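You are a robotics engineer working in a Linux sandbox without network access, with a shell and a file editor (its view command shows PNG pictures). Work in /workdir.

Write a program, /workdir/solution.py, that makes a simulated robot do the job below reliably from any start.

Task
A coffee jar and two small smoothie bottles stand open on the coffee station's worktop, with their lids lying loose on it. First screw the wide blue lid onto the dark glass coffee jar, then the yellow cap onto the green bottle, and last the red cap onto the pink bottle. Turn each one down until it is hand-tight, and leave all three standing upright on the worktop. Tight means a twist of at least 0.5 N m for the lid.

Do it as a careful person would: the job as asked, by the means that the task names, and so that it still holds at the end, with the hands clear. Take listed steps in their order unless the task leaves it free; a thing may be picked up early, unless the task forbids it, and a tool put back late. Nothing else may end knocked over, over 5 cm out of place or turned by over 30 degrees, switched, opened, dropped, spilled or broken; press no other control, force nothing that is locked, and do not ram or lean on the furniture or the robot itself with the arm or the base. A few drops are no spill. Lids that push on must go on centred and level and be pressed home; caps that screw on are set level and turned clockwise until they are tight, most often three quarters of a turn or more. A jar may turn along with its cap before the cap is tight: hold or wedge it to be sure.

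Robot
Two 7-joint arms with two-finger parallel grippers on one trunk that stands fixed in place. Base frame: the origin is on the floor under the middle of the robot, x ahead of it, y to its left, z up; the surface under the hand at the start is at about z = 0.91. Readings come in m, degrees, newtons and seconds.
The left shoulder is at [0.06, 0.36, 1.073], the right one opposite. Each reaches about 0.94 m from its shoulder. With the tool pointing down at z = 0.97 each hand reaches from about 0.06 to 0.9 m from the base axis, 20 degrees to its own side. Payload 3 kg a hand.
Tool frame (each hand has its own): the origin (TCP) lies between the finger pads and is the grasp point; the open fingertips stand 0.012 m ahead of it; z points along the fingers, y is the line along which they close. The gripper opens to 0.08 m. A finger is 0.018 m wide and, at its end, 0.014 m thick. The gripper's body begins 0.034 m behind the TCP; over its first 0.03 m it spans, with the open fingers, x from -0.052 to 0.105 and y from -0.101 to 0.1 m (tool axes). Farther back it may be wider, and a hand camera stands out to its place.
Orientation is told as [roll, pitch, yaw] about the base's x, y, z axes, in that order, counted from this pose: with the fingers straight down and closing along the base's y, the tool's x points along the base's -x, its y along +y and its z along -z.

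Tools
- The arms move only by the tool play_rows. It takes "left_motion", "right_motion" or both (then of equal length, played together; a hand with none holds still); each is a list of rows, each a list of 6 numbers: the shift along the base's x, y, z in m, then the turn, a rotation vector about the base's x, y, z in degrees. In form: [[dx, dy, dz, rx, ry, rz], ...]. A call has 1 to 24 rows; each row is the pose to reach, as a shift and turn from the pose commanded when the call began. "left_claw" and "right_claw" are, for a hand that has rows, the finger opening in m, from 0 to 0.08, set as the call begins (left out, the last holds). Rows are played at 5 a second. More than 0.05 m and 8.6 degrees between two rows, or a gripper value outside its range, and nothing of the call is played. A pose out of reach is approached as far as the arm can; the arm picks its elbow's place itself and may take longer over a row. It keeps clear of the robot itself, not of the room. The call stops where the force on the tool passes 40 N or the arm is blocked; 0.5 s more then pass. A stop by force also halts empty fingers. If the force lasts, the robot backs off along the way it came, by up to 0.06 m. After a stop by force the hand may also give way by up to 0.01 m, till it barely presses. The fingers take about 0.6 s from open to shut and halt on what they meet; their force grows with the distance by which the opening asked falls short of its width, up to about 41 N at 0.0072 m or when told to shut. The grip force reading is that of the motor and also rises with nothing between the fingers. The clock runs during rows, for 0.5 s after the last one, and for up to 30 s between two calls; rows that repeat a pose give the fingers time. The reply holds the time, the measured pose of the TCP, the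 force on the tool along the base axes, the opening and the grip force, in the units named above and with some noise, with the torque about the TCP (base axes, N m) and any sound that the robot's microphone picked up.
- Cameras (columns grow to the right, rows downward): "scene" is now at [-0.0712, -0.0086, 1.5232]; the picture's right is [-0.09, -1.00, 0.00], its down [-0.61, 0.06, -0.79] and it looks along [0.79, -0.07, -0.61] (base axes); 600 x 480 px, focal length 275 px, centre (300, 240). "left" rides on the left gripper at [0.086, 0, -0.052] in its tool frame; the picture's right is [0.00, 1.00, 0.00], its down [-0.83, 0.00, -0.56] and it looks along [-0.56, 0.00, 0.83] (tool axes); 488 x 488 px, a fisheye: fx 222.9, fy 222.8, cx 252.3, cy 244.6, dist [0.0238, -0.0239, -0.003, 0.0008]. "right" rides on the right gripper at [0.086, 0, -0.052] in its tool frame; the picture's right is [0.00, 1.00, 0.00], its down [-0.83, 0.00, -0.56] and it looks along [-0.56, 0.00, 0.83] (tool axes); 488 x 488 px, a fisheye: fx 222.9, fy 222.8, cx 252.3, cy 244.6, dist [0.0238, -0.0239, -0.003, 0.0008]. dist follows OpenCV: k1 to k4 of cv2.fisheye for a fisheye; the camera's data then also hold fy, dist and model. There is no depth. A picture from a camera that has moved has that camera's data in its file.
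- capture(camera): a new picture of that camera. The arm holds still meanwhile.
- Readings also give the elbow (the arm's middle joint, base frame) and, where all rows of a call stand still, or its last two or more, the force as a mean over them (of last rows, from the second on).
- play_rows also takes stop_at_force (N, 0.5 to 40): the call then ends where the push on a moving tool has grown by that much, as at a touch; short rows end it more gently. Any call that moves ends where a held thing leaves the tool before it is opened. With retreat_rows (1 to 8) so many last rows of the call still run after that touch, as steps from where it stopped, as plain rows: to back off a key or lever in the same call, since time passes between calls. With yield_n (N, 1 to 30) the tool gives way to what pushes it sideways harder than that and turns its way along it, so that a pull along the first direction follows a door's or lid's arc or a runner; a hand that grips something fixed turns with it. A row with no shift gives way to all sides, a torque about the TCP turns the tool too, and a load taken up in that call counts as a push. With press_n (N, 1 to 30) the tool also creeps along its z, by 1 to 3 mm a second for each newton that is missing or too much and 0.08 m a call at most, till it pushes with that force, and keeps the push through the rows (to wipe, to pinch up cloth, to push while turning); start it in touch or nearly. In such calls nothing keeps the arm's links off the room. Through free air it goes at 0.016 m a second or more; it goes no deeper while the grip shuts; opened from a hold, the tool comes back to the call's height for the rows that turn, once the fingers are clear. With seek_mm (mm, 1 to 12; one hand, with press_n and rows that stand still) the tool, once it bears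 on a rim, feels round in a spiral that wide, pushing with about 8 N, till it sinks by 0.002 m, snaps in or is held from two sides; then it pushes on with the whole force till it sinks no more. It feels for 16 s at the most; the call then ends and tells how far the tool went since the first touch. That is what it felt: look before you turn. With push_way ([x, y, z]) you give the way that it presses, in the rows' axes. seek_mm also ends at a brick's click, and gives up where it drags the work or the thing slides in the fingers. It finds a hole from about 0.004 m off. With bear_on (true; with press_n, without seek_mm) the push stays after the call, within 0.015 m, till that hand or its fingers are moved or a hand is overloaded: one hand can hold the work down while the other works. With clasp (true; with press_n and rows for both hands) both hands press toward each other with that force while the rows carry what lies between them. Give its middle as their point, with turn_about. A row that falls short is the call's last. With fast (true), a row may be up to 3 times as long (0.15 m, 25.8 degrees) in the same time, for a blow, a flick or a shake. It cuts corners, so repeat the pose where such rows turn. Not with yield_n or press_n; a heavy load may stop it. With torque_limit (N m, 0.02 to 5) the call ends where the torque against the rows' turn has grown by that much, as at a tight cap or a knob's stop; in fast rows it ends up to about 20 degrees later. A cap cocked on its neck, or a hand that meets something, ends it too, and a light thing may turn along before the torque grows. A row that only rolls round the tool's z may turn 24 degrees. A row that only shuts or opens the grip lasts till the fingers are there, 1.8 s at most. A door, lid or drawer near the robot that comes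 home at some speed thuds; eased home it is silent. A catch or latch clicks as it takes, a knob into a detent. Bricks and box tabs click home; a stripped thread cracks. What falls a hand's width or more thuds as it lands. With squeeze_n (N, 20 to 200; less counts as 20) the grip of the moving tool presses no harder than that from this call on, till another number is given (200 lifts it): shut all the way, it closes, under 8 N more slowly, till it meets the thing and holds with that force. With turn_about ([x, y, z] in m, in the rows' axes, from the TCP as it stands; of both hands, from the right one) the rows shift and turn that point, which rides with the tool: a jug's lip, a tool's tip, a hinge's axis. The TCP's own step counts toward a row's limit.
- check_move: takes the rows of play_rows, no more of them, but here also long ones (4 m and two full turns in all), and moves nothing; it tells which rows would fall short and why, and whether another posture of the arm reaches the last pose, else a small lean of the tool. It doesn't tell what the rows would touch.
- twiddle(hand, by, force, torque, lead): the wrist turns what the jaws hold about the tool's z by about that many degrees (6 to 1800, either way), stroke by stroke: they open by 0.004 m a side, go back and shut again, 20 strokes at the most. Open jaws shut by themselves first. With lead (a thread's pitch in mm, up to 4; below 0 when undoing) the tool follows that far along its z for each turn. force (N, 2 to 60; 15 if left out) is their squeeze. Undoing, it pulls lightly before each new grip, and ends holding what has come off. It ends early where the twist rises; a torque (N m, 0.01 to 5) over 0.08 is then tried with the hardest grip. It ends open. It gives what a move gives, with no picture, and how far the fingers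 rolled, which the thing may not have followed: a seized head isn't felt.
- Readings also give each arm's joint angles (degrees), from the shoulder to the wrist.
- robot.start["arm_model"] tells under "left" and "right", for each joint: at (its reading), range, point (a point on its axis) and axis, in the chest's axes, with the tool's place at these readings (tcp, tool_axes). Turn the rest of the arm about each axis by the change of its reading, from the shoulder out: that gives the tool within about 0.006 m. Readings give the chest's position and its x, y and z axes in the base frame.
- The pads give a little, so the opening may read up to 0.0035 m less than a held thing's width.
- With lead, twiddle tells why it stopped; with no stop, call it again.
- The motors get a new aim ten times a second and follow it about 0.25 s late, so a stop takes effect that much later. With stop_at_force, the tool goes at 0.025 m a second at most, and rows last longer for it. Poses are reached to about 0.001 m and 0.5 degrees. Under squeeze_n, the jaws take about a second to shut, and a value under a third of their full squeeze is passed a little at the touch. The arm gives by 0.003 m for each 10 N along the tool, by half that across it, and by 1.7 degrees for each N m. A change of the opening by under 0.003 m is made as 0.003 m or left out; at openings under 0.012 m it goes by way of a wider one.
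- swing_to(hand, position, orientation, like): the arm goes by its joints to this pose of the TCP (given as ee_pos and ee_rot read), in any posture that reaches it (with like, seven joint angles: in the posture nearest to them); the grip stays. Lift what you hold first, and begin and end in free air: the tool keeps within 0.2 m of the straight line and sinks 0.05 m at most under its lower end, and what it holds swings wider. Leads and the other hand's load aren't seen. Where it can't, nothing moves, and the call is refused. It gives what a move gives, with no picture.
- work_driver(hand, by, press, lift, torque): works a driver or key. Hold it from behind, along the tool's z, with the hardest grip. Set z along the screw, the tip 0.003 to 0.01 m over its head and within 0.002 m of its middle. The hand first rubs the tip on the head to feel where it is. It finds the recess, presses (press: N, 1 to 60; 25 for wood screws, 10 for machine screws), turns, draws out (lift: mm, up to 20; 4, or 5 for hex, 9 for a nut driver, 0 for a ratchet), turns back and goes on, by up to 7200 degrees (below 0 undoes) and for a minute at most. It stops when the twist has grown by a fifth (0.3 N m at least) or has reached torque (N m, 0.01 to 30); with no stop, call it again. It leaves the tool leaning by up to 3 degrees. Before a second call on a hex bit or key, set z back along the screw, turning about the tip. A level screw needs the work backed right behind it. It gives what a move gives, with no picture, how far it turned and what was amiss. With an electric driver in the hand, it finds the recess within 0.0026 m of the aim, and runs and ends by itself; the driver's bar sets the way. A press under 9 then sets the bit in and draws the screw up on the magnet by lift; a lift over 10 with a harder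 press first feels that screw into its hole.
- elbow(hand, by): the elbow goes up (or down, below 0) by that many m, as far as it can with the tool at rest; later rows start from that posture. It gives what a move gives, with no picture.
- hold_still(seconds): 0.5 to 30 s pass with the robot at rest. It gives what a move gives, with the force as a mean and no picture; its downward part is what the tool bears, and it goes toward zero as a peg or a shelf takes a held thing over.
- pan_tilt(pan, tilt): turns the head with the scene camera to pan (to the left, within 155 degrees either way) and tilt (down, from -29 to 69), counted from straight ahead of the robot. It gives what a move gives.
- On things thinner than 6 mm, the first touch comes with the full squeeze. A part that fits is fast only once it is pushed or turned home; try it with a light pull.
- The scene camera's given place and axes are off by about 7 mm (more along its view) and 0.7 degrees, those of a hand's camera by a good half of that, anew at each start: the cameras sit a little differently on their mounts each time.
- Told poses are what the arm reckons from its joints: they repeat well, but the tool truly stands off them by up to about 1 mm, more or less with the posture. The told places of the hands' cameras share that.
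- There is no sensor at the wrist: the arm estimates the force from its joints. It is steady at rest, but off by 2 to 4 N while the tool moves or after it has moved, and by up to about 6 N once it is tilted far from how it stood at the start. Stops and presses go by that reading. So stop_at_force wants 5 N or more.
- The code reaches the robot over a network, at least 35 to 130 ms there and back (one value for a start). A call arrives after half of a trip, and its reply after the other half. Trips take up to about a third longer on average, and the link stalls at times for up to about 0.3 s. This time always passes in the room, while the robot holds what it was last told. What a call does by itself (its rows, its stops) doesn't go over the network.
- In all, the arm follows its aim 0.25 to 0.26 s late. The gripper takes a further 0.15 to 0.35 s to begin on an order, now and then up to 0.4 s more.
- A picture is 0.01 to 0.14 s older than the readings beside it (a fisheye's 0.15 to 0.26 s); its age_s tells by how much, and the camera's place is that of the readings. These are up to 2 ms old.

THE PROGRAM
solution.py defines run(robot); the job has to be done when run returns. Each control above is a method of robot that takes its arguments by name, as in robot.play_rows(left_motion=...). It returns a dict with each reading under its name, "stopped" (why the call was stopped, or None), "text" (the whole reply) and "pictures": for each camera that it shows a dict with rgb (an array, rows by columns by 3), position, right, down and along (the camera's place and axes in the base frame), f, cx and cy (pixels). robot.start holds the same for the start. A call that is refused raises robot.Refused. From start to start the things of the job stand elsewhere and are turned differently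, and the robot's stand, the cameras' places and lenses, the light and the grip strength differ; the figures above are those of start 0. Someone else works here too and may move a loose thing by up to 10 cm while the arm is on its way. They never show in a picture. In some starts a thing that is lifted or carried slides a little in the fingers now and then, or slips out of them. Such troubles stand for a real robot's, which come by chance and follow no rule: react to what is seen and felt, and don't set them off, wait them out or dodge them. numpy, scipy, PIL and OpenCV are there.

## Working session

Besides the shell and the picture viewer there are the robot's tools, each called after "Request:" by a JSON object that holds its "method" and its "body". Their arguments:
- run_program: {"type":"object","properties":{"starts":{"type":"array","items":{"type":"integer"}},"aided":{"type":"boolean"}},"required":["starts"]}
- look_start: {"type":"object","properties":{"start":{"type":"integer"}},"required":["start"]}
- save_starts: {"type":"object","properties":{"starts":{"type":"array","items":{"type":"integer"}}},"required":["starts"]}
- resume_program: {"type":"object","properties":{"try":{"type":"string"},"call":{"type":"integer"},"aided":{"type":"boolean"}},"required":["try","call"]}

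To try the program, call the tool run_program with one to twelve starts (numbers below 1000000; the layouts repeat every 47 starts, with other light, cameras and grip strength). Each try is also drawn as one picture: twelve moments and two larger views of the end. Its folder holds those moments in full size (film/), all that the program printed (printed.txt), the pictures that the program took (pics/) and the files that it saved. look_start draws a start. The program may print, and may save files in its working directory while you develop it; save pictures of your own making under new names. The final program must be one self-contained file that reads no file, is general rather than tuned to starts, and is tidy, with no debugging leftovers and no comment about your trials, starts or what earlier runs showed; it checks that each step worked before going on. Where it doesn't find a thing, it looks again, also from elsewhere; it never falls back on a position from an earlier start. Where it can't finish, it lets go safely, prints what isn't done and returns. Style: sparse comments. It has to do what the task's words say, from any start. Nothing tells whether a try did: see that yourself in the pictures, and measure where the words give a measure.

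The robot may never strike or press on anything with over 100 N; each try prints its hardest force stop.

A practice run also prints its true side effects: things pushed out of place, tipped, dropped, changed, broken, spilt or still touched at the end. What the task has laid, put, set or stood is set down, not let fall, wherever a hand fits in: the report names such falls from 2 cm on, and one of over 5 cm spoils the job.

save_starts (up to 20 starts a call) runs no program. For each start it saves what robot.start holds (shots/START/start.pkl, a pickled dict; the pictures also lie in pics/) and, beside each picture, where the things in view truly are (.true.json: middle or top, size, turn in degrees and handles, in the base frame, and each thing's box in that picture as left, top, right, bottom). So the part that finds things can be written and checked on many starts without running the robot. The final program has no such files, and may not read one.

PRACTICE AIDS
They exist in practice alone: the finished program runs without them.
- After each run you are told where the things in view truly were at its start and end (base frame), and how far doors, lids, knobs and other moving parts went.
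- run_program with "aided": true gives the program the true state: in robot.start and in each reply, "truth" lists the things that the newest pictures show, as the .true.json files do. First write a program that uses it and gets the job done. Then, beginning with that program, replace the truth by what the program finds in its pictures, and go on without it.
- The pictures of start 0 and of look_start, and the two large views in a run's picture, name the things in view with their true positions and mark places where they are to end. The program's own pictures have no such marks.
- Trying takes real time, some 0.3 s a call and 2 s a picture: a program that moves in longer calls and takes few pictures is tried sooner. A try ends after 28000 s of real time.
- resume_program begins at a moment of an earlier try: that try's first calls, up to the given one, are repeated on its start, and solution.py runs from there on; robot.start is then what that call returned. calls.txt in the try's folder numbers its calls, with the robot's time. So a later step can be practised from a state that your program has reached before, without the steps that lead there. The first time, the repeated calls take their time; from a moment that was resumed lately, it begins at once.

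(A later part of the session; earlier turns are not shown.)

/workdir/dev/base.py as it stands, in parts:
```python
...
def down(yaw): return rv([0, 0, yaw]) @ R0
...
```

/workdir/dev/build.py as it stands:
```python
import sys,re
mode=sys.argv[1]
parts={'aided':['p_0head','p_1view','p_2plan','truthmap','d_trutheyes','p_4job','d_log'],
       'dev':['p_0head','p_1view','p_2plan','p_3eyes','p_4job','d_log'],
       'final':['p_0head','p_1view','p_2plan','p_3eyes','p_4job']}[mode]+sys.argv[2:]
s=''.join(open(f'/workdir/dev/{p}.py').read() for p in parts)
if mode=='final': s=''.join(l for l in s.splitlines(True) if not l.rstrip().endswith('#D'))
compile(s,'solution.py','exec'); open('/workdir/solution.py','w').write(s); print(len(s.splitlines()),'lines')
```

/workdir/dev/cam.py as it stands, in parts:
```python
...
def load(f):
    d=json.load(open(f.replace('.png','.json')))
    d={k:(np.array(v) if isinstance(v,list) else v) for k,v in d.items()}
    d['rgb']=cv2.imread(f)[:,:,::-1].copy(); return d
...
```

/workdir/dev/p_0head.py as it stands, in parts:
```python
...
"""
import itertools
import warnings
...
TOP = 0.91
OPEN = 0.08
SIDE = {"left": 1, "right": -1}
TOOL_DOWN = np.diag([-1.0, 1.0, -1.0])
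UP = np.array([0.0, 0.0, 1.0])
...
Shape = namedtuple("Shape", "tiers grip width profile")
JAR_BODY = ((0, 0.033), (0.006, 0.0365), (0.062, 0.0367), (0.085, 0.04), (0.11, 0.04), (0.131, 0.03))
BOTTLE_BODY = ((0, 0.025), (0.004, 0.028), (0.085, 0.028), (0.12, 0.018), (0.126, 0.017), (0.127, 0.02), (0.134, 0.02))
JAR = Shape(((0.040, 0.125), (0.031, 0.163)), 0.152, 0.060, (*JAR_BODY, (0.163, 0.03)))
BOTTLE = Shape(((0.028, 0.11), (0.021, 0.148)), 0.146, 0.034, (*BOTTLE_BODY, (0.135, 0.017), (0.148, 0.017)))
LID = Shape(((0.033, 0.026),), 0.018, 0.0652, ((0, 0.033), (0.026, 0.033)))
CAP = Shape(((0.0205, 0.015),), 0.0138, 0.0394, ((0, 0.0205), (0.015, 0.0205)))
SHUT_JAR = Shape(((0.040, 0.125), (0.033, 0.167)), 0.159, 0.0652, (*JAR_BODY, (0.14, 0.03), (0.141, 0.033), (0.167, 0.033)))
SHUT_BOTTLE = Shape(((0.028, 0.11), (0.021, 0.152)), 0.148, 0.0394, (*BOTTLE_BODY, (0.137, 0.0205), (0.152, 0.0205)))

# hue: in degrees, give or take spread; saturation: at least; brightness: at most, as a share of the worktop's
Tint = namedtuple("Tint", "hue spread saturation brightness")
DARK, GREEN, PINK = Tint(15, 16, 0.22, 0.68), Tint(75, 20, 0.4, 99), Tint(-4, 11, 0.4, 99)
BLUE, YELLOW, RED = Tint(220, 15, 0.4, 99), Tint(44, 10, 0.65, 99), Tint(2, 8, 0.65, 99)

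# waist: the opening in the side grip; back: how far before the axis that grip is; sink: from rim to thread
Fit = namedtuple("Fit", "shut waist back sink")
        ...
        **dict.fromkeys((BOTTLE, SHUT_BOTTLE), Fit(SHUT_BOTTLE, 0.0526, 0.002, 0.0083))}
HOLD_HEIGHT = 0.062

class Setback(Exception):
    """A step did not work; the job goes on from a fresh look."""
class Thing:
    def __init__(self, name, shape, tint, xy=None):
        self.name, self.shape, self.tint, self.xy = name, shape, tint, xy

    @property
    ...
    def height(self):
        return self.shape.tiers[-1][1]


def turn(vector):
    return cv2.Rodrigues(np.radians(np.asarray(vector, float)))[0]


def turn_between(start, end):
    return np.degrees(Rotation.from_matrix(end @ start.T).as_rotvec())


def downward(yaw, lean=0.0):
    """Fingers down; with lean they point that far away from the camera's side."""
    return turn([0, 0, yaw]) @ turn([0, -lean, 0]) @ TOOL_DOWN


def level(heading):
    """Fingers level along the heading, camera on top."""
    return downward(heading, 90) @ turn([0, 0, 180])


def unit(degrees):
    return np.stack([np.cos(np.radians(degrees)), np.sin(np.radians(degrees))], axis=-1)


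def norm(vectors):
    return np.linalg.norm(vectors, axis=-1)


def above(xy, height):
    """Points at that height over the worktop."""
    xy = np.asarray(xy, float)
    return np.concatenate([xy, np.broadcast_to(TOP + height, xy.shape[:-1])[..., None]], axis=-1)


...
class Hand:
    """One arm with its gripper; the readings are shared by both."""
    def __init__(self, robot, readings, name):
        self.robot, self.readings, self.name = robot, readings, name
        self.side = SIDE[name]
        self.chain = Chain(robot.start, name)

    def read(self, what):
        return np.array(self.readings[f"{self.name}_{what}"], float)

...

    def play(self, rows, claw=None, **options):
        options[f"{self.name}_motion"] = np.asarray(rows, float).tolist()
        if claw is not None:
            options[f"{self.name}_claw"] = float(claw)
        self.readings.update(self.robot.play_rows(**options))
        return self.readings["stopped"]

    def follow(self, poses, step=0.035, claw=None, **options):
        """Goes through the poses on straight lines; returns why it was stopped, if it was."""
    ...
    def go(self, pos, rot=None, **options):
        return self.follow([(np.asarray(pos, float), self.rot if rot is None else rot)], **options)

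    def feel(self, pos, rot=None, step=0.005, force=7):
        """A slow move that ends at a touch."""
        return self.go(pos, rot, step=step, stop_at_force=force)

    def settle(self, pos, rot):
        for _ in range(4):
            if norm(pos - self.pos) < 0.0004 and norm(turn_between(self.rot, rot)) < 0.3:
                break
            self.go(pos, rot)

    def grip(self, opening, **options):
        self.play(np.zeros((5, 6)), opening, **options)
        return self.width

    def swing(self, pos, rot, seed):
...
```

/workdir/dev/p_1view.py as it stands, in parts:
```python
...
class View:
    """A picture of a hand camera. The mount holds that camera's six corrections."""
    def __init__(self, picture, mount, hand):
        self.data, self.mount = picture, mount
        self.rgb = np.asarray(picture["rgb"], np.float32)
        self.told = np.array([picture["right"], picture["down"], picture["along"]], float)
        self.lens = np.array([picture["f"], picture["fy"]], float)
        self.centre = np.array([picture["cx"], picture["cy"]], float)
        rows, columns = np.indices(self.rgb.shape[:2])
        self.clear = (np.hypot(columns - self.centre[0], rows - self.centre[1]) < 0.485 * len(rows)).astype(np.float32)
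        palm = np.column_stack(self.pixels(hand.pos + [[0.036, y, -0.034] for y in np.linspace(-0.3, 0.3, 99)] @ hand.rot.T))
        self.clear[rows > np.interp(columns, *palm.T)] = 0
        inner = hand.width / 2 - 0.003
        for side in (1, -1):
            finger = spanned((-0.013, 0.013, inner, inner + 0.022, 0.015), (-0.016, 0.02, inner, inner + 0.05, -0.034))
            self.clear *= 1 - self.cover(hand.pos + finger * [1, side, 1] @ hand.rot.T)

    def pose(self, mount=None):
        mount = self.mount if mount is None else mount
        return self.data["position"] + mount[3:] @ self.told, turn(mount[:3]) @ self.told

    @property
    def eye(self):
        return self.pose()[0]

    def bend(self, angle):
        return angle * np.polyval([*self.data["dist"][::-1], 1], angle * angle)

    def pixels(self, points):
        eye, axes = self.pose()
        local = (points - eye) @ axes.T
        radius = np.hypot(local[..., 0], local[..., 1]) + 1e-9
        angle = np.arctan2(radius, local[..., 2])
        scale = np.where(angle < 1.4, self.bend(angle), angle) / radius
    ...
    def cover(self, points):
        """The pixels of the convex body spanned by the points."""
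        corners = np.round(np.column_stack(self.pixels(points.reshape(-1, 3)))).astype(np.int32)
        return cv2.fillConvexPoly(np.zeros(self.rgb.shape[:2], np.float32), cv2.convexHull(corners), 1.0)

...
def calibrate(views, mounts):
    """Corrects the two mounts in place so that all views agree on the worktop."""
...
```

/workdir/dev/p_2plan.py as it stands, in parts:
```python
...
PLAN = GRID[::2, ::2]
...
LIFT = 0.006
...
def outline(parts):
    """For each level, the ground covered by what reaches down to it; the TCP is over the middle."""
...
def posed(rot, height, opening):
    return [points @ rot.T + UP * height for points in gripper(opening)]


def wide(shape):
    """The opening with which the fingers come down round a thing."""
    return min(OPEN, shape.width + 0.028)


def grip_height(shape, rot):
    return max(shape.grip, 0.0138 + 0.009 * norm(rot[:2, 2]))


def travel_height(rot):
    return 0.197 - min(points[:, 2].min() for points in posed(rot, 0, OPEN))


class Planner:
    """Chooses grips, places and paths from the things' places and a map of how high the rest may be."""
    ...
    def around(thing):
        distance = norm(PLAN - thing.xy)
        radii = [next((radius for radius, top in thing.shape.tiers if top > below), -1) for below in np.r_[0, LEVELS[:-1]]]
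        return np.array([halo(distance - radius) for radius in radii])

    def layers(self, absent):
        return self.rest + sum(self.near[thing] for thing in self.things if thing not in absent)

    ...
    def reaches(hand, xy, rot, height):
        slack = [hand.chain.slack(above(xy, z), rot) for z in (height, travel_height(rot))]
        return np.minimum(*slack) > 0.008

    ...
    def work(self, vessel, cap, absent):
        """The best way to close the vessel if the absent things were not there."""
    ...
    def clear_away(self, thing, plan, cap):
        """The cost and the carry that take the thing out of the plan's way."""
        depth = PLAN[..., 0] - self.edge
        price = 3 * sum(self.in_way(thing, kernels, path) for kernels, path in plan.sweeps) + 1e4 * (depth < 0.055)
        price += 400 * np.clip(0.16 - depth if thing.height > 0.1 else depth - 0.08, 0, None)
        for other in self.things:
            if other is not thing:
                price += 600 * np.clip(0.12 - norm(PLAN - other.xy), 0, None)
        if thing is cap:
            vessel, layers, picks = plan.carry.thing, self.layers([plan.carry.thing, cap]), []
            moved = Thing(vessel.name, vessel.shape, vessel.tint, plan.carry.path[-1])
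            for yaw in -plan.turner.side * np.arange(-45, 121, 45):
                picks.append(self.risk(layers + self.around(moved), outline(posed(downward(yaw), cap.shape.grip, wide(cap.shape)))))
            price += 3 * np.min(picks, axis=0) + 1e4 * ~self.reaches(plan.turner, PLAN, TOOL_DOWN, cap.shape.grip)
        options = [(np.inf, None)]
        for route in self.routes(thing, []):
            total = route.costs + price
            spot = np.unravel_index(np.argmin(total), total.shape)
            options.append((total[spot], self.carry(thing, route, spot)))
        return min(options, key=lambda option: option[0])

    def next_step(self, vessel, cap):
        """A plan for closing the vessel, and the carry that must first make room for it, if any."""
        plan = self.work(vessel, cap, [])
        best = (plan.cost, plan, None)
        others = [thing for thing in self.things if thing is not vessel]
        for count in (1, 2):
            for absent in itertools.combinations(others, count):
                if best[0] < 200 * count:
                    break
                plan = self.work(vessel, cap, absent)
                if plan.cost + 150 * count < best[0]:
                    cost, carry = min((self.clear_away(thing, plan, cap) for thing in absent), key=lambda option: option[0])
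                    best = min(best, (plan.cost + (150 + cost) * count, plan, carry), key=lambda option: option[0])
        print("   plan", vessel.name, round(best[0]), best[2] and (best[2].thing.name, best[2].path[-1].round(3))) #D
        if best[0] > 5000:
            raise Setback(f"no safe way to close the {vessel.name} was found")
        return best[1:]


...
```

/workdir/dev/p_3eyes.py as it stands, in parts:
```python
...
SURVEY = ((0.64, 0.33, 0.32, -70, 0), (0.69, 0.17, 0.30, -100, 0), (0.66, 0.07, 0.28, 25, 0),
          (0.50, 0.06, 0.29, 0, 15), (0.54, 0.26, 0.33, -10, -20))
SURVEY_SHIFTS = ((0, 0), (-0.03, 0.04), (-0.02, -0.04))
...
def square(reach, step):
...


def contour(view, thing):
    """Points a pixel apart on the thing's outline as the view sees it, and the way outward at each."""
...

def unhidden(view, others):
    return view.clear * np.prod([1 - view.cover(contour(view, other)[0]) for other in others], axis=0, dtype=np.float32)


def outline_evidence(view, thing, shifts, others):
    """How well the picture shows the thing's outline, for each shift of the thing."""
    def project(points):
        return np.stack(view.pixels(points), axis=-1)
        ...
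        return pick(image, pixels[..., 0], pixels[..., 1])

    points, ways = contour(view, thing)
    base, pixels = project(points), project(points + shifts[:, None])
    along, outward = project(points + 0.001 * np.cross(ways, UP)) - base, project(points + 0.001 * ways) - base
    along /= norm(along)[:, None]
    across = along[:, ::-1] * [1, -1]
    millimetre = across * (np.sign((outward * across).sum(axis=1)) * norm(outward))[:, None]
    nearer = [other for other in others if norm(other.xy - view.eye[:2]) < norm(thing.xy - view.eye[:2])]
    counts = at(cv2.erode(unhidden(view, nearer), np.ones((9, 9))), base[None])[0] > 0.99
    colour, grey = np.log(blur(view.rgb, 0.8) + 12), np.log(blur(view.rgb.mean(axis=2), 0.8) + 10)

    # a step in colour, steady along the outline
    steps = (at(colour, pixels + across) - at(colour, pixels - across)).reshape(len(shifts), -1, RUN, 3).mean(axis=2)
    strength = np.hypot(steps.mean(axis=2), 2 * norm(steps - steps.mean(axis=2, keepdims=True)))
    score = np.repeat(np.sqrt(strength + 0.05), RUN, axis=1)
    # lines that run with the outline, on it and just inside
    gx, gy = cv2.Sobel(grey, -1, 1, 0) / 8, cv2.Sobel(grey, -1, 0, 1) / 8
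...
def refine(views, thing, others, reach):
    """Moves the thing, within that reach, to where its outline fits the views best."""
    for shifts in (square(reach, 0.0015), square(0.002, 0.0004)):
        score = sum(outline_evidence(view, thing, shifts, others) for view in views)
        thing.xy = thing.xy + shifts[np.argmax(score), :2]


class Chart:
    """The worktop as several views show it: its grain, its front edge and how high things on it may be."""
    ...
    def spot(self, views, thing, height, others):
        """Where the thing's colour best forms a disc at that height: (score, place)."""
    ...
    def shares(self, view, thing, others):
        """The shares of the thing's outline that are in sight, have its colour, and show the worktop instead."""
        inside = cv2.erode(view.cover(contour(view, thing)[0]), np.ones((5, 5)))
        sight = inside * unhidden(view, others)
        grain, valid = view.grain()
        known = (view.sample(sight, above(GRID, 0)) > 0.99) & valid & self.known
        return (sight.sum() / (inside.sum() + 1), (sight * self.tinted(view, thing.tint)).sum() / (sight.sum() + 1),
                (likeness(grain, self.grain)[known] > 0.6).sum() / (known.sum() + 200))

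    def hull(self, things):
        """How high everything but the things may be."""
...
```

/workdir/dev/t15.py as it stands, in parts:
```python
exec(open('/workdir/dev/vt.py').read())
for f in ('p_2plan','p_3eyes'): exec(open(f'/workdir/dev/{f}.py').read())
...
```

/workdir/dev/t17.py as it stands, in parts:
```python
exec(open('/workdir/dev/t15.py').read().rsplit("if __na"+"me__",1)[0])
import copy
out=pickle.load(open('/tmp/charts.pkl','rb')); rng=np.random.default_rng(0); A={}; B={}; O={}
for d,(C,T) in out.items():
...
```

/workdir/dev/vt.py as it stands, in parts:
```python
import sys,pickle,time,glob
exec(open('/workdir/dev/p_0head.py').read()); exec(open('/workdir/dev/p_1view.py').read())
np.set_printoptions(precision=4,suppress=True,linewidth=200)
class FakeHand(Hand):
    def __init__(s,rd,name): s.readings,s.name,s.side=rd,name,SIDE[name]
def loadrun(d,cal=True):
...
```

```bash
cd /workdir && cp dev/p_4job.py dev/old_p4.py && python - <<'E'
s=open('dev/p_0head.py').read()
old=s[s.index('SHUT_JAR = '):s.index('# hue: in degrees')]
new='''

def topped(body, tier, cap, base, grip):
    """A vessel with its cap's lower edge at that height."""
    radius, top = cap.tiers[0][0], base + cap.tiers[0][1]
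    return Shape((tier, (radius, top)), grip, cap.width, (*body, (base - 0.001, body[-1][1]), (base, radius), (top, radius)))


# A vessel open, with the cap laid on its rim, and shut; waist: the opening in the side grip;
# back: how far before the axis that grip is; sink: from the rim down to the thread
Kind = namedtuple("Kind", "open laid shut waist back sink")
JARS = Kind(JAR, topped(JAR_BODY, JAR.tiers[0], LID, 0.163, 0.176), topped(JAR_BODY, JAR.tiers[0], LID, 0.141, 0.159),
            0.0734, 0.008, 0.0193)
BOTTLES = Kind(BOTTLE, topped(BOTTLE_BODY, BOTTLE.tiers[0], CAP, 0.148, 0.161),
               topped(BOTTLE_BODY, BOTTLE.tiers[0], CAP, 0.137, 0.148), 0.0526, 0.002, 0.0083)

'''
s=s.replace(old,new)
old=s[s.index('# waist: the opening in the side grip; back: how far before the axis that grip is; sink: from rim'):s.index('HOLD_HEIGHT')]
s=s.replace(old,'')
s=s.replace('''        return self.shape.tiers[-1][1]

''','''        return self.shape.tiers[-1][1]


class Cap(Thing):
    upside_down = False
    turned = 0


class Vessel(Thing):
    def __init__(self, name, kind, tint, cap):
        super().__init__(name, kind.open, tint)
        self.kind, self.cap = kind, cap

''')
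s=s.replace('''    def __init__(self, name, shape, tint, xy=None):
        self.name, self.shape, self.tint, self.xy = name, shape, tint, xy
''','''    def __init__(self, name, shape, tint):
        self.name, self.shape, self.tint, self.xy = name, shape, tint, None

    def at(self, xy):
        """A copy that stands there."""
        other = copy.copy(self)
        other.xy = xy
        return other
''')
s=s.replace('import itertools','import copy\nimport itertools')
s=s.replace('''def turn(vector):''','''def standing(vessels):
    """The vessels, and the caps that lie on the worktop."""
    return vessels + [vessel.cap for vessel in vessels if vessel.shape is vessel.kind.open]


def turn(vector):''',1)
s=s.replace('np.zeros((5, 6)), opening','np.zeros((4, 6)), opening')
open('dev/p_0head.py','w').write(s)

s=open('dev/p_2plan.py').read()
s=s.replace('''            moved = Thing(vessel.name, vessel.shape, vessel.tint, plan.carry.path[-1])
''','''            layers = layers + self.around(vessel.at(plan.carry.path[-1]))
''').replace('self.risk(layers + self.around(moved), outline','self.risk(layers, outline')
old=s[s.index('    def next_step'):s.index('        print("   plan"')]
new='''    def put(self, thing, xy):
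        thing.xy = xy
        self.near[thing] = self.around(thing)

    def make_room(self, plan, absent):
        """The cost of the work once the absent things are cleared away, and the first of these carries."""
        vessel, places, total, carries = plan.carry.thing, [thing.xy for thing in absent], 0, []
        for _ in absent:
            left = [thing for thing in absent if thing not in [carry.thing for carry in carries]]
            cost, carry = min((self.clear_away(thing, plan, vessel.cap) for thing in left), key=lambda option: option[0])
            total += 150 + cost
            if carry:
                carries.append(carry)
                self.put(carry.thing, carry.path[-1])
        total += self.work(vessel, vessel.cap, []).cost
        for thing, xy in zip(absent, places):
            self.put(thing, xy)
        return total, carries[0] if carries else None

    def next_step(self, vessel):
        """A plan for closing the vessel, and the carry that must first make room for it, if any."""
        plan = self.work(vessel, vessel.cap, [])
        best = (plan.cost, plan, None)
        others = [thing for thing in self.things if thing is not vessel]
        for count in (1, 2):
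            for absent in itertools.combinations(others, count):
                if best[0] < 200 * count:
                    break
                plan = self.work(vessel, vessel.cap, absent)
                if plan.cost + 180 * count < best[0]:
                    cost, carry = self.make_room(plan, absent)
                    best = min(best, (cost, plan, carry), key=lambda option: option[0])
'''
s=s.replace(old,new)
s=s.replace('''    def put(self, thing, xy):''','''    def resting_place(self, hand, cap):
        """A free place near the middle where the hand can lay the cap down."""
        depth = PLAN[..., 0] - self.edge
        risk = self.risk(self.layers([cap]), outline(posed(TOOL_DOWN, cap.shape.grip, OPEN)))
        price = 3 * risk + 20 * abs(PLAN[..., 1]) + 100 * abs(depth - 0.09)
        price += 1e4 * ((depth < 0.055) | ~self.reaches(hand, PLAN, TOOL_DOWN, cap.shape.grip))
        return PLAN.reshape(-1, 2)[price.argmin()]

    def put(self, thing, xy):''')
open('dev/p_2plan.py','w').write(s)

s=open('dev/p_1view.py').read()
s=s.replace('''            self.clear *= 1 - self.cover(hand.pos + finger * [1, side, 1] @ hand.rot.T)
''','''            self.clear *= 1 - self.cover(hand.pos + finger * [1, side, 1] @ hand.rot.T)
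        if hand.gripping:
            ring = (hand.width / 2 + 0.004) * unit(np.arange(0, 360, 20))
            self.clear *= 1 - self.cover(hand.pos + np.array([np.c_[ring, np.full(18, z)] for z in (-0.012, 0.022)]) @ hand.rot.T)
''')
open('dev/p_1view.py','w').write(s)
s=open('dev/p_0head.py').read()
s=s.replace('''        self.side = SIDE[name]
''','''        self.side, self.claw = SIDE[name], OPEN
''')
s=s.replace('''    def play(self, rows, claw=None, **options):''','''    @property
    def gripping(self):
        return self.claw == 0 and self.width > 0.02

    def play(self, rows, claw=None, **options):''')
s=s.replace('''options[f"{self.name}_claw"] = float(claw)''','''self.claw = options[f"{self.name}_claw"] = float(claw)''')
open('dev/p_0head.py','w').write(s)
s=open('dev/vt.py').read()
s=s.replace("s.readings,s.name,s.side=rd,name,SIDE[name]","s.readings,s.name,s.side,s.claw=rd,name,SIDE[name],rd.get('claw',OPEN)")
open('dev/vt.py','w').write(s)
E
cat >> dev/p_3eyes.py <<'E'


class Eyes:
    """Keeps the things' places and the map of the worktop up to date."""

    def __init__(self, robot, hands, vessels):
        self.robot, self.hands, self.vessels = robot, hands, vessels
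        self.mounts = {hand: np.zeros(6) for hand in hands}
        self.first = [View(robot.start["pictures"][hand.name], self.mounts[hand], hand) for hand in hands]
        self.shifts = itertools.cycle(SURVEY_SHIFTS)
        self.chart, self.hull, self.edge = None, None, 0.5

    def look(self, hand):
        hand.readings.update(self.robot.hold_still(seconds=0.5))
        return View(self.robot.capture(camera=hand.name)["pictures"][hand.name], self.mounts[hand], hand)

    def survey(self):
        """Looks over the worktop with each hand in turn and finds all things anew."""
        views, self.first, shift = self.first, [], next(self.shifts)
        for hand in self.hands:
            rest = hand.pos, hand.rot
            for x, y, height, yaw, lean in SURVEY:
                place = (np.array([x, y]) + shift) * [1, hand.side]
                if hand.go(above(place, height), downward(hand.side * yaw, lean), step=0.045):
                    raise Setback(f"the {hand.name} hand was stopped while it looked around")
                views.append(self.look(hand))
            hand.go(*rest, step=0.045)
        if self.chart is None:
            calibrate(views, list(self.mounts.values()))
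        self.chart = Chart(views)
        self.edge, found = self.chart.edge, []
        for vessel in self.vessels[::-1]:
            self.find_vessel(views, vessel, found)
            found.append(vessel)
        for cap in standing(self.vessels)[len(self.vessels):]:
            score, cap.xy = self.chart.spot(views, cap, cap.height, found)
            self.L(cap, score) #D
            if score < 0.35:
                raise Setback(f"the {cap.name} is not in sight")
            refine(views, cap, found, 0.009)
        self.hull = self.chart.hull(standing(self.vessels))

    def find_vessel(self, views, vessel, others):
        """Finds the vessel by its cap if that is on it, else by its own colour."""
        score = 0
        if vessel.shape is not vessel.kind.open:
            score, vessel.xy = self.chart.spot(views, vessel.cap, vessel.kind.shut.tiers[-1][1], [])
            self.L(vessel, score) #D
        if score < 0.35:
            if vessel.shape is not vessel.kind.open and self.chart.spot(views, vessel.cap, vessel.cap.height, [])[0] < 0.35:
                raise Setback(f"the {vessel.cap.name} is not in sight")
            vessel.shape, vessel.cap.turned = vessel.kind.open, 0
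            score, vessel.xy = self.chart.spot(views, vessel, 0.075, others)
            self.L(vessel, score) #D
        if score < 0.35:
            raise Setback(f"the {vessel.name} is not in sight")
        refine(views, vessel, others, 0.024)

    def others(self, thing):
        held = [hand.pos[:2] for hand in self.hands if hand.gripping]
        return [other for other in standing(self.vessels) if other is not thing and other.xy is not None]

    def sighting(self, view, thing):
        """Where the view shows the thing, if that is near its known place."""
        seen = thing.at(thing.xy)
        refine([view], seen, self.others(thing), 0.036)
        _, colour, bare = self.chart.shares(view, seen, self.others(thing))
        self.L(thing, 'sight', 1000 * (seen.xy - thing.xy), colour, bare) #D
        if norm(seen.xy - thing.xy) < 0.012 and bare < 0.15 and colour > (0.5 if isinstance(thing, Cap) else 0.05):
            return seen.xy
        return None

    def confirm(self, hand, thing):
        """Where the thing is, from one view or if need be a second; no vessel in sight may have gone."""
        pos, rot = hand.pos, hand.rot
        for rise in (0, 0.05):
            if rise:
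                hand.go(pos + rise * UP, rot)
            view = self.look(hand)
            xy = self.sighting(view, thing)
            gone = [vessel for vessel in self.vessels if vessel is not thing and self.chart.shares(view, vessel, [])[2] > 0.3]
            if xy is not None and not gone:
                return xy
        raise Setback(f"the {(gone + [thing])[0].name} is not where it was")

    def pinpoint(self, hand, vessel):
        """Fixes the vessel's place from three sides, with the hand over it."""
        views = []
        for yaw in hand.side * np.array([45, -30, -105]):
            hand.go(hand.pos, downward(yaw))
            views.append(self.look(hand))
        refine(views, vessel, self.others(vessel), 0.009)
E
python - <<'E'
s=open('/workdir/dev/p_3eyes.py').read()
s=s.replace('''        held = [hand.pos[:2] for hand in self.hands if hand.gripping]
''','').replace(' and other.xy is not None]',']')
s=s.replace('''def unhidden(view, others):
    return view.clear * np.prod([1 - view.cover(contour(view, other)[0]) for other in others], axis=0, dtype=np.float32)
''','''def unhidden(view, others):
    return view.clear * np.prod([1 - view.cover(contour(view, other)[0]) for other in others], axis=0, dtype=np.float32)


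def before(view, thing, others):
    return [other for other in others if norm(other.xy - view.eye[:2]) < norm(thing.xy - view.eye[:2])]
''')
s=s.replace('''    nearer = [other for other in others if norm(other.xy - view.eye[:2]) < norm(thing.xy - view.eye[:2])]
    counts = at(cv2.erode(unhidden(view, nearer),''','''    counts = at(cv2.erode(unhidden(view, before(view, thing, others)),''')
s=s.replace("sight = inside * unhidden(view, others)","sight = inside * unhidden(view, before(view, thing, others))")
s=s.replace('''    for shifts in (square(reach, 0.0015), square(0.002, 0.0004)):
''','''    views = sorted(views, key=lambda view: norm(view.eye - above(thing.xy, thing.height)))[:8]
    for shifts in (square(reach, 0.0015), square(0.002, 0.0004)):
''')
open('/workdir/dev/p_3eyes.py','w').write(s)
E
cat > dev/p_4job.py <<'E'


HOLDING_POSTURE = (25, 10, 22, 130, -125, 65, -30)
RESTING_POSTURE = (30, -10, 10, 110, 0, 80, 0)
SEEKS = 0.003 * np.array([(0, 0), (1, 0), (-1, 0), (0, 1), (0, -1)])
LIGHT, HARD = 22, 200
TWIST = 0.8
PITCH = 0.0045
STROKE = 45


def yaw_and_lean(rot):
    return np.degrees([np.arctan2(-rot[0, 1], rot[1, 1]), np.arccos(min(1, -rot[2, 2]))])


def resting(hand):
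    return above([0.45, 0.45 * hand.side], 0.34)


class Job:
    def __init__(self, robot):
        readings = dict(robot.start)
        self.hands = [Hand(robot, readings, name) for name in SIDE]
        self.vessels = [Vessel("coffee jar", JARS, DARK, Cap("blue lid", LID, BLUE)),
                        Vessel("green bottle", BOTTLES, GREEN, Cap("yellow cap", CAP, YELLOW)),
                        Vessel("pink bottle", BOTTLES, PINK, Cap("red cap", CAP, RED))]
        self.eyes = Eyes(robot, self.hands, self.vessels)

    def planner(self):
        return Planner(self.hands, standing(self.vessels), self.eyes.hull, self.eyes.edge)

    def other(self, hand):
        return self.hands[hand is self.hands[0]]

    def travel(self, hand, xy, rot, claw=None, height=None):
        """Takes the hand over everything to above xy, along the front of the worktop."""
        goal, front = above(xy, height or travel_height(rot)), self.eyes.edge + 0.13
        leave = above(hand.pos[:2], max(travel_height(hand.rot), hand.pos[2] - TOP))
        ends = [np.r_[min(point[0], front), point[1:]] if norm(xy - leave[:2]) > 0.03 else point for point in (leave, goal)]
        poses = [(leave, hand.rot)]
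        for point, angles in zip(np.linspace(*ends, 5), np.linspace(yaw_and_lean(hand.rot), yaw_and_lean(rot), 5)):
            attitude = downward(*angles)
            poses.append((above(point[:2], max(point[2] - TOP, travel_height(attitude))), attitude))
        stopped = hand.follow([*poses, (goal, rot)], claw=claw)
        if stopped:
            raise Setback(f"the {hand.name} hand was stopped on its way: {stopped}")

    def park(self, hand):
        if norm(hand.pos - resting(hand)) > 0.02:
            self.travel(hand, resting(hand)[:2], TOOL_DOWN, OPEN, resting(hand)[2] - TOP)

    def take(self, hand, thing, rot):
        """Grips the thing from above, where it is seen to be."""
        self.park(self.other(hand))
        self.travel(hand, thing.xy, rot, wide(thing.shape))
        height = grip_height(thing.shape, rot)
        thing.xy = self.eyes.confirm(hand, thing)
        if isinstance(thing, Cap):
            if hand.feel(above(thing.xy, 0.06), rot, force=9):
                raise Setback(f"something is in the way over the {thing.name}")
            thing.xy = self.eyes.confirm(hand, thing)
        self.reach_round(hand, thing, above(thing.xy, height), rot)
        self.grasp(hand, thing, thing.shape.width, LIGHT if isinstance(thing, Cap) else HARD)
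        self.T("took", hand, thing) #D

    @staticmethod
    def reach_round(hand, thing, place, rot):
        """Lowers the open fingers gently to their place."""
        if hand.pos[2] > place[2] + 0.025:
            hand.feel(place + 0.02 * UP, rot)
        hand.feel(place, rot, step=0.004)
        if hand.pos[2] > place[2] + 0.004:
            raise Setback(f"the fingers did not get down round the {thing.name}")
        hand.settle(place, rot)

    @staticmethod
    def grasp(hand, thing, width, squeeze):
        if abs(hand.grip(0, squeeze_n=squeeze) - width) > 0.004:
            print("   width", hand.width) #D
            raise Setback(f"the {thing.name} is not well between the fingers")

    def carry(self, carry):
        """Moves a thing just clear of the worktop, so that a slip does no harm; ends early if it drags."""
        thing, hand, rot, path = carry
        self.take(hand, thing, rot)
        thing.xy, height, rest = hand.pos[:2], hand.pos[2] - TOP, hand.read("mean force")[2]
        hand.go(above(thing.xy, height + LIFT), rot)
        for xy in path[:1:-2][::-1]:
            stopped = hand.feel(above(xy, height + LIFT), rot, force=10)
            self.L("%.1f" % (hand.read("force")[2] - rest)) #D
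            if stopped or isinstance(thing, Vessel) and hand.read("force")[2] > rest:
                self.T("carried DRAG " + str(stopped)[:90], hand, thing) #D
                hand.go(above(thing.xy, height + LIFT), rot, step=0.004)
                break
            thing.xy = xy
        hand.feel(above(thing.xy, height - 0.0005), rot, step=0.002)
        hand.grip(wide(thing.shape))
        self.T("carried", hand, thing) #D

    def arrange(self, vessel):
        """Brings the vessel to a place where both hands have room; returns the plan for that place."""
        for _ in range(40):
            plan, first = self.planner().next_step(vessel)
            if first is None and len(plan.carry.path) < 3:
                return plan
            if (first or plan.carry).thing.shape is vessel.kind.laid:
                raise Setback(f"the {vessel.name} has been moved with its cap loose")
            self.carry(first or plan.carry)
        raise Setback(f"the {vessel.name} does not get to a clear place")

    def lay_on(self, hand, vessel, yaw):
        """Lays the cap on the vessel's rim, or else puts it back."""
        cap = vessel.cap
        self.take(hand, cap, downward(yaw))
        height = hand.pos[2] - TOP
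        rim = vessel.height + height
        try:
            self.travel(hand, vessel.xy, TOOL_DOWN)
            self.eyes.confirm(hand, vessel)
            hand.settle(above(vessel.xy, hand.pos[2] - TOP), TOOL_DOWN)
            self.T("over", hand, cap) #D
            touched = (hand.feel(above(vessel.xy, rim + 0.006), TOOL_DOWN, force=6)
                       or hand.feel(above(vessel.xy, rim - vessel.kind.sink - 0.004), TOOL_DOWN, step=0.002, force=6))
            self.T("touch %.1f" % (1000 * (hand.pos[2] - TOP - rim)), hand, vessel) #D
            if not touched or not hand.gripping:
                raise Setback(f"the {cap.name} did not come to rest on the {vessel.name}")
        except Setback:
            if hand.gripping:
                self.travel(hand, cap.xy, downward(yaw))
                hand.feel(above(cap.xy, height - 0.001), downward(yaw), step=0.004)
            raise
        vessel.shape = vessel.kind.laid
        hand.grip(wide(cap.shape))
        self.T("laid", hand, vessel) #D

    def hold(self, hand, vessel):
        """Grips the vessel from the front."""
        rot, front = level(0), np.array([self.eyes.edge - 0.06, vessel.xy[1]])
        place = above(vessel.xy - [vessel.kind.back, 0], HOLD_HEIGHT)
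        stopped = hand.swing(above(front, 0.3), rot, HOLDING_POSTURE) or hand.go(above(front, 0.18), rot, claw=OPEN)
        if not stopped:
            self.eyes.confirm(hand, vessel)
        stopped = (stopped or hand.follow([(above(front, 0.09), rot), (above(front, HOLD_HEIGHT + 0.002), rot)])
                   or hand.feel(place - [0.06, 0, -0.002], rot, force=9))
        if not stopped:
            hand.settle(place - [0.06, 0, 0], rot)
        stopped = stopped or hand.feel(place, rot, step=0.004, force=8)
        if stopped:
            raise Setback(f"the {hand.name} hand did not get round the {vessel.name}: {stopped}")
        hand.settle(place, rot)
        self.grasp(hand, vessel, vessel.kind.waist, HARD)
        self.T("holds", hand, vessel) #D

    def let_go(self, hand):
        """Takes the holding hand back to its resting place."""
        hand.grip(OPEN)
        front = np.array([self.eyes.edge - 0.06, hand.pos[1]])
        if hand.feel(np.r_[front, hand.pos[2] + 0.001], level(0), force=8):
            raise Setback(f"the {hand.name} hand does not come free")
        hand.go(above(front, 0.3), level(0))
        hand.swing(resting(hand), TOOL_DOWN, RESTING_POSTURE)

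    def seat(self, hand, vessel):
        """Centres the cap with two crossed grips, then feels with it till it sinks onto the thread."""
        cap, place = vessel.cap, above(vessel.xy, vessel.kind.laid.grip)
        self.travel(hand, vessel.xy, downward(-STROKE), wide(cap.shape))
        self.reach_round(hand, cap, place, downward(-STROKE))
        self.grasp(hand, cap, cap.shape.width, LIGHT)
        self.T("cross", hand, vessel) #D
        hand.grip(wide(cap.shape))
        hand.go(place, downward(STROKE))
        hand.settle(place, downward(STROKE))
        self.grasp(hand, cap, cap.shape.width, HARD)
        for offset in SEEKS:
            if offset.any():
                hand.go(np.r_[hand.pos[:2], place[2] + 0.001], downward(STROKE))
                hand.go(place + [*offset, 0.001], downward(STROKE))
            self.T("cross", hand, vessel) #D
            felt = hand.play(np.zeros((4, 6)), press_n=8, seek_mm=6)
            self.T("seek %.1f %s" % (1000 * (hand.pos[2] - place[2]), felt), hand, vessel) #D
            if hand.pos[2] < place[2] - 0.6 * vessel.kind.sink or "sank" in str(felt):
                vessel.xy = hand.pos[:2]
                hand.grip(wide(cap.shape))
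                return
        hand.go(place, downward(STROKE))
        raise Setback(f"the {cap.name} does not sink onto the {vessel.name}")

    def tighten(self, turner, holder, vessel):
        """Turns the cap stroke by stroke till the holding hand feels it tight."""
        cap, place = vessel.cap, above(vessel.xy, vessel.kind.shut.grip + 0.003)
        self.reach_round(turner, cap, place, downward(STROKE))
        for _ in range(8):
            turner.go(place, downward(STROKE))
            turner.settle(place, downward(STROKE))
            self.grasp(turner, cap, cap.shape.width, HARD)
            rest, twist, angle, firm = holder.read("ft_torque")[2], 0, 0, 0
            turner.play([[0, 0, -0.0008, 0, 0, 0]])
            while twist < TWIST and firm < 24 and angle < 2 * STROKE + (10 if firm else 0):
                step = 9 if twist < 0.2 else 3
                if turner.play([[0, 0, -PITCH * part / 360, 0, 0, -part] for part in (step / 2, step)]):
                    raise Setback(f"the hand was stopped while it turned the {cap.name}")
                twist = rest - holder.read("ft_torque")[2]
                angle, firm = angle + step, firm + step if twist > 0.6 else 0
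                self.L("%d:%.2f" % (cap.turned + angle, twist)) #D
            cap.turned += angle
            place, loaded = turner.pos, holder.read("ft_torque")[2]
            turner.grip(wide(cap.shape))
            self.T("stroke drop %.2f" % (holder.read("ft_torque")[2] - loaded), turner, cap) #D
            if holder.read("ft_torque")[2] - loaded > 0.6:
                self.T("tight %.0f %.2f" % (cap.turned, twist), turner, cap) #D
                vessel.shape = vessel.kind.shut
                return
        raise Setback(f"the {cap.name} does not get tight")

    def close(self, vessel):
        plan = self.arrange(vessel)
        self.park(plan.holder)
        self.travel(plan.turner, vessel.xy, downward(45 * plan.turner.side), OPEN)
        vessel.xy = self.eyes.confirm(plan.turner, vessel)
        self.eyes.pinpoint(plan.turner, vessel)
        self.T("pinpoint %s" % (1000 * vessel.xy).round(1), plan.turner, vessel) #D
        if vessel.shape is vessel.kind.open:
            self.lay_on(plan.turner, vessel, plan.yaw)
        self.park(plan.turner)
        self.hold(plan.holder, vessel)
        self.seat(plan.turner, vessel)
        self.tighten(plan.turner, plan.holder, vessel)
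        self.withdraw()

    def withdraw(self):
        """Lets go and takes both hands to their resting places, the upper one first."""
        for hand in sorted(self.hands, key=lambda hand: hand.rot[2, 2]):
            if hand.rot[2, 2] > -0.5:
                self.let_go(hand)
            elif hand.claw == 0:
                hand.grip(min(OPEN, hand.width + 0.02))
            self.park(hand)

    def left(self):
        return [vessel for vessel in self.vessels if vessel.shape is not vessel.kind.shut]


def run(robot):
    job, fresh, setbacks = Job(robot), False, 0
    while job.left() and setbacks < 12:
        try:
            if not fresh:
                job.withdraw()
                job.eyes.survey()
                fresh = True
            job.close(job.left()[0])
        except (Setback, robot.Refused) as setback:
            print("SETBACK", setback)
            fresh, setbacks = False, setbacks + 1
    if job.left():
        job.withdraw()
        print("Not done:", ", ".join(f"the {vessel.cap.name} on the {vessel.name}" for vessel in job.left()))
E
cat > dev/d_log.py <<'E'


import pickle
KINDS = ('lid', 'coffee jar', 'smoothie bottle')
def _T(self, tag, hand, thing):
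    o = ''
    if 'truth' in hand.readings and TRUTH(tag):
        T = [t for t in hand.robot.capture(camera=hand.name)['truth'] if t['name'] in KINDS]
        o = ' '.join('%s%s y%d t%d' % (t['name'][0], np.round(1000 * (t['centre'] - hand.pos), 1), t['yaw'], t['tilt']) for t in T if norm(t['centre'][:2] - hand.pos[:2]) < 0.03)
    print('%4.0f %s %s %s p%s F%s w%.1f/%.0f %s' % (hand.readings['t'], hand.name[0], thing.name[:3], tag, np.round(hand.pos * 1000, 1), hand.read('force'), hand.width * 1000, hand.read('grasp_force'), o))
Job.T = _T
TRUTH = lambda tag: tag.split()[0] in ('carried', 'pinpoint', 'over', 'touch', 'laid', 'cross', 'seek', 'holds', 'tight', 'took', 'x')
np.set_printoptions(suppress=True, linewidth=200, formatter={'float': lambda v: '%g' % round(v, 4)})
Job.L = lambda self, text: print(text, end=' ')
Eyes.L = lambda self, thing, *a: print('     eyes', self.count, thing.name[:3], (thing.xy * 1000).round(1), *[np.round(v, 2) if not isinstance(v, str) else v for v in a], '' if len(a) > 1 else 'second %.2f' % self.chart.second)
Eyes.count = -1
def _look(self, hand):
    hand.readings.update(self.robot.hold_still(seconds=0.5))
    r = self.robot.capture(camera=hand.name); pic = r['pictures'][hand.name]; self.count += 1
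    rd = {k: v for k, v in hand.readings.items() if k not in ('pictures', 'arm_model', 'truth', 'text')}; rd['claw'] = hand.claw
    with open('looks.pkl', 'ab') as f:
        pickle.dump(dict(cam=hand.name, pic={**pic, 'rgb': cv2.imencode('.png', pic['rgb'])[1]}, truth=r.get('truth'), rd=rd, mount=self.mounts[hand].copy(), things=[(t.name, tuple(t.shape), t.xy) for t in standing(self.vessels)]), f)
    return View(pic, self.mounts[hand], hand)
Eyes.look = _look
_log, _print = open('log.txt', 'w'), print
def print(*a, **k):
    _print(*a, **k, file=_log, flush=True)
    if str(a[0]).startswith(('SETBACK', 'Not done')): _print(' '.join(map(str, a))[:150])
E
cat > dev/t16.py <<'E'
exec(open('/workdir/dev/t15.py').read().rsplit("if __na"+"me__",1)[0])
exec(open('/workdir/dev/truthmap.py').read())
out=pickle.load(open('/tmp/charts.pkl','rb'))
_p=print
def print(*a): pass
class R: pass
def vessels(): return [Vessel("coffee jar", JARS, DARK, Cap("blue lid", LID, BLUE)),Vessel("green bottle", BOTTLES, GREEN, Cap("yellow cap", CAP, YELLOW)),Vessel("pink bottle", BOTTLES, PINK, Cap("red cap", CAP, RED))]
def simulate(H,Vs,hull,edge,dy):
    o='';t0=time.time()
    try:
      for v in Vs:
        for k in range(6):
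            P=Planner(H,standing(Vs),hull,edge); plan,first=P.next_step(v)
            if first is None: break
            o+=f' mv {first.thing.name[:3]}({first.path[-1][0]-edge:.2f},{first.path[-1][1]-dy:.2f})'; first.thing.xy=first.path[-1]
        v.xy=plan.carry.path[-1]; v.shape=v.kind.shut
        o+=f' | {v.name[:3]}{plan.cost:.0f} {plan.carry.hand.name[0]}{np.degrees(np.arccos(-plan.carry.rot[2,2])):.0f}{plan.turner.name[0]}({v.xy[0]-edge:.3f},{v.xy[1]-dy:.2f})'
    except Setback as e: o+=' FAIL '+str(e)
    return o+' %.0fs'%(time.time()-t0)
if __name__=='__main__':
 for d,(C,T0) in list(out.items())[int(sys.argv[1])::2]:
  r=R(); r.start=pickle.load(open('/workdir/shots/%s/start.pkl'%d.split('start')[1],'rb')); H=[Hand(r,r.start,n) for n in SIDE]
  Vs=vessels()
  for t in standing(Vs): t.xy=T0[t.name].xy
  _p(d[-7:],simulate(H,Vs,C.hull(standing(Vs)),C.edge,T0['blue lid'].xy[1]+.22),flush=True)
E
python dev/build.py dev; (python dev/t16.py 0 > /tmp/o16 2>&1 &); python dev/t16.py 1; sleep 15; cat /tmp/o16
```

```text
1170 lines
start14  mv gre(0.22,0.25) | cof90 r10r(0.064,-0.01) mv cof(0.19,-0.25) | gre114 l10r(0.064,0.02) mv gre(0.18,-0.15) | pin53 l30r(0.112,-0.05) 15s
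_start2  | cof166 r10r(0.062,-0.01) mv cof(0.16,0.04) | gre37 r0r(0.086,-0.23) mv cof(0.22,-0.10) | pin31 l10r(0.094,-0.05) 9s
start29  mv pin(0.24,0.14) | cof53 l0l(0.064,0.21) | gre52 l0l(0.064,0.03) mv gre(0.22,-0.11) | pin52 l0r(0.112,-0.05) 17s
_start9  | cof120 r20r(0.060,-0.02) mv cof(0.19,-0.09) | gre45 l0l(0.064,0.21) | pin42 l0r(0.060,-0.06) 10s
_start1  mv pin(0.18,0.14) mv gre(0.13,0.08) | cof70 r10r(0.062,-0.01) mv cof(0.19,-0.21) | gre33 l10r(0.062,0.03) mv gre(0.17,-0.12) | pin20 l10r(0.070,-0.05) 41s
```

```bash
cd /workdir && sed -i 's/def before(view/def nearer(view/; s/unhidden(view, before(view/unhidden(view, nearer(view/' dev/p_3eyes.py && python dev/build.py dev && cat /tmp/o16; python -m pyflakes solution.py 2>&1 | head
```

```text
1170 lines
_start1  mv pin(0.18,0.14) mv gre(0.13,0.08) | cof70 r10r(0.062,-0.01) mv cof(0.19,-0.21) | gre33 l10r(0.062,0.03) mv gre(0.17,-0.12) | pin20 l10r(0.070,-0.05) 41s
python3.13: No module named pyflakes
```

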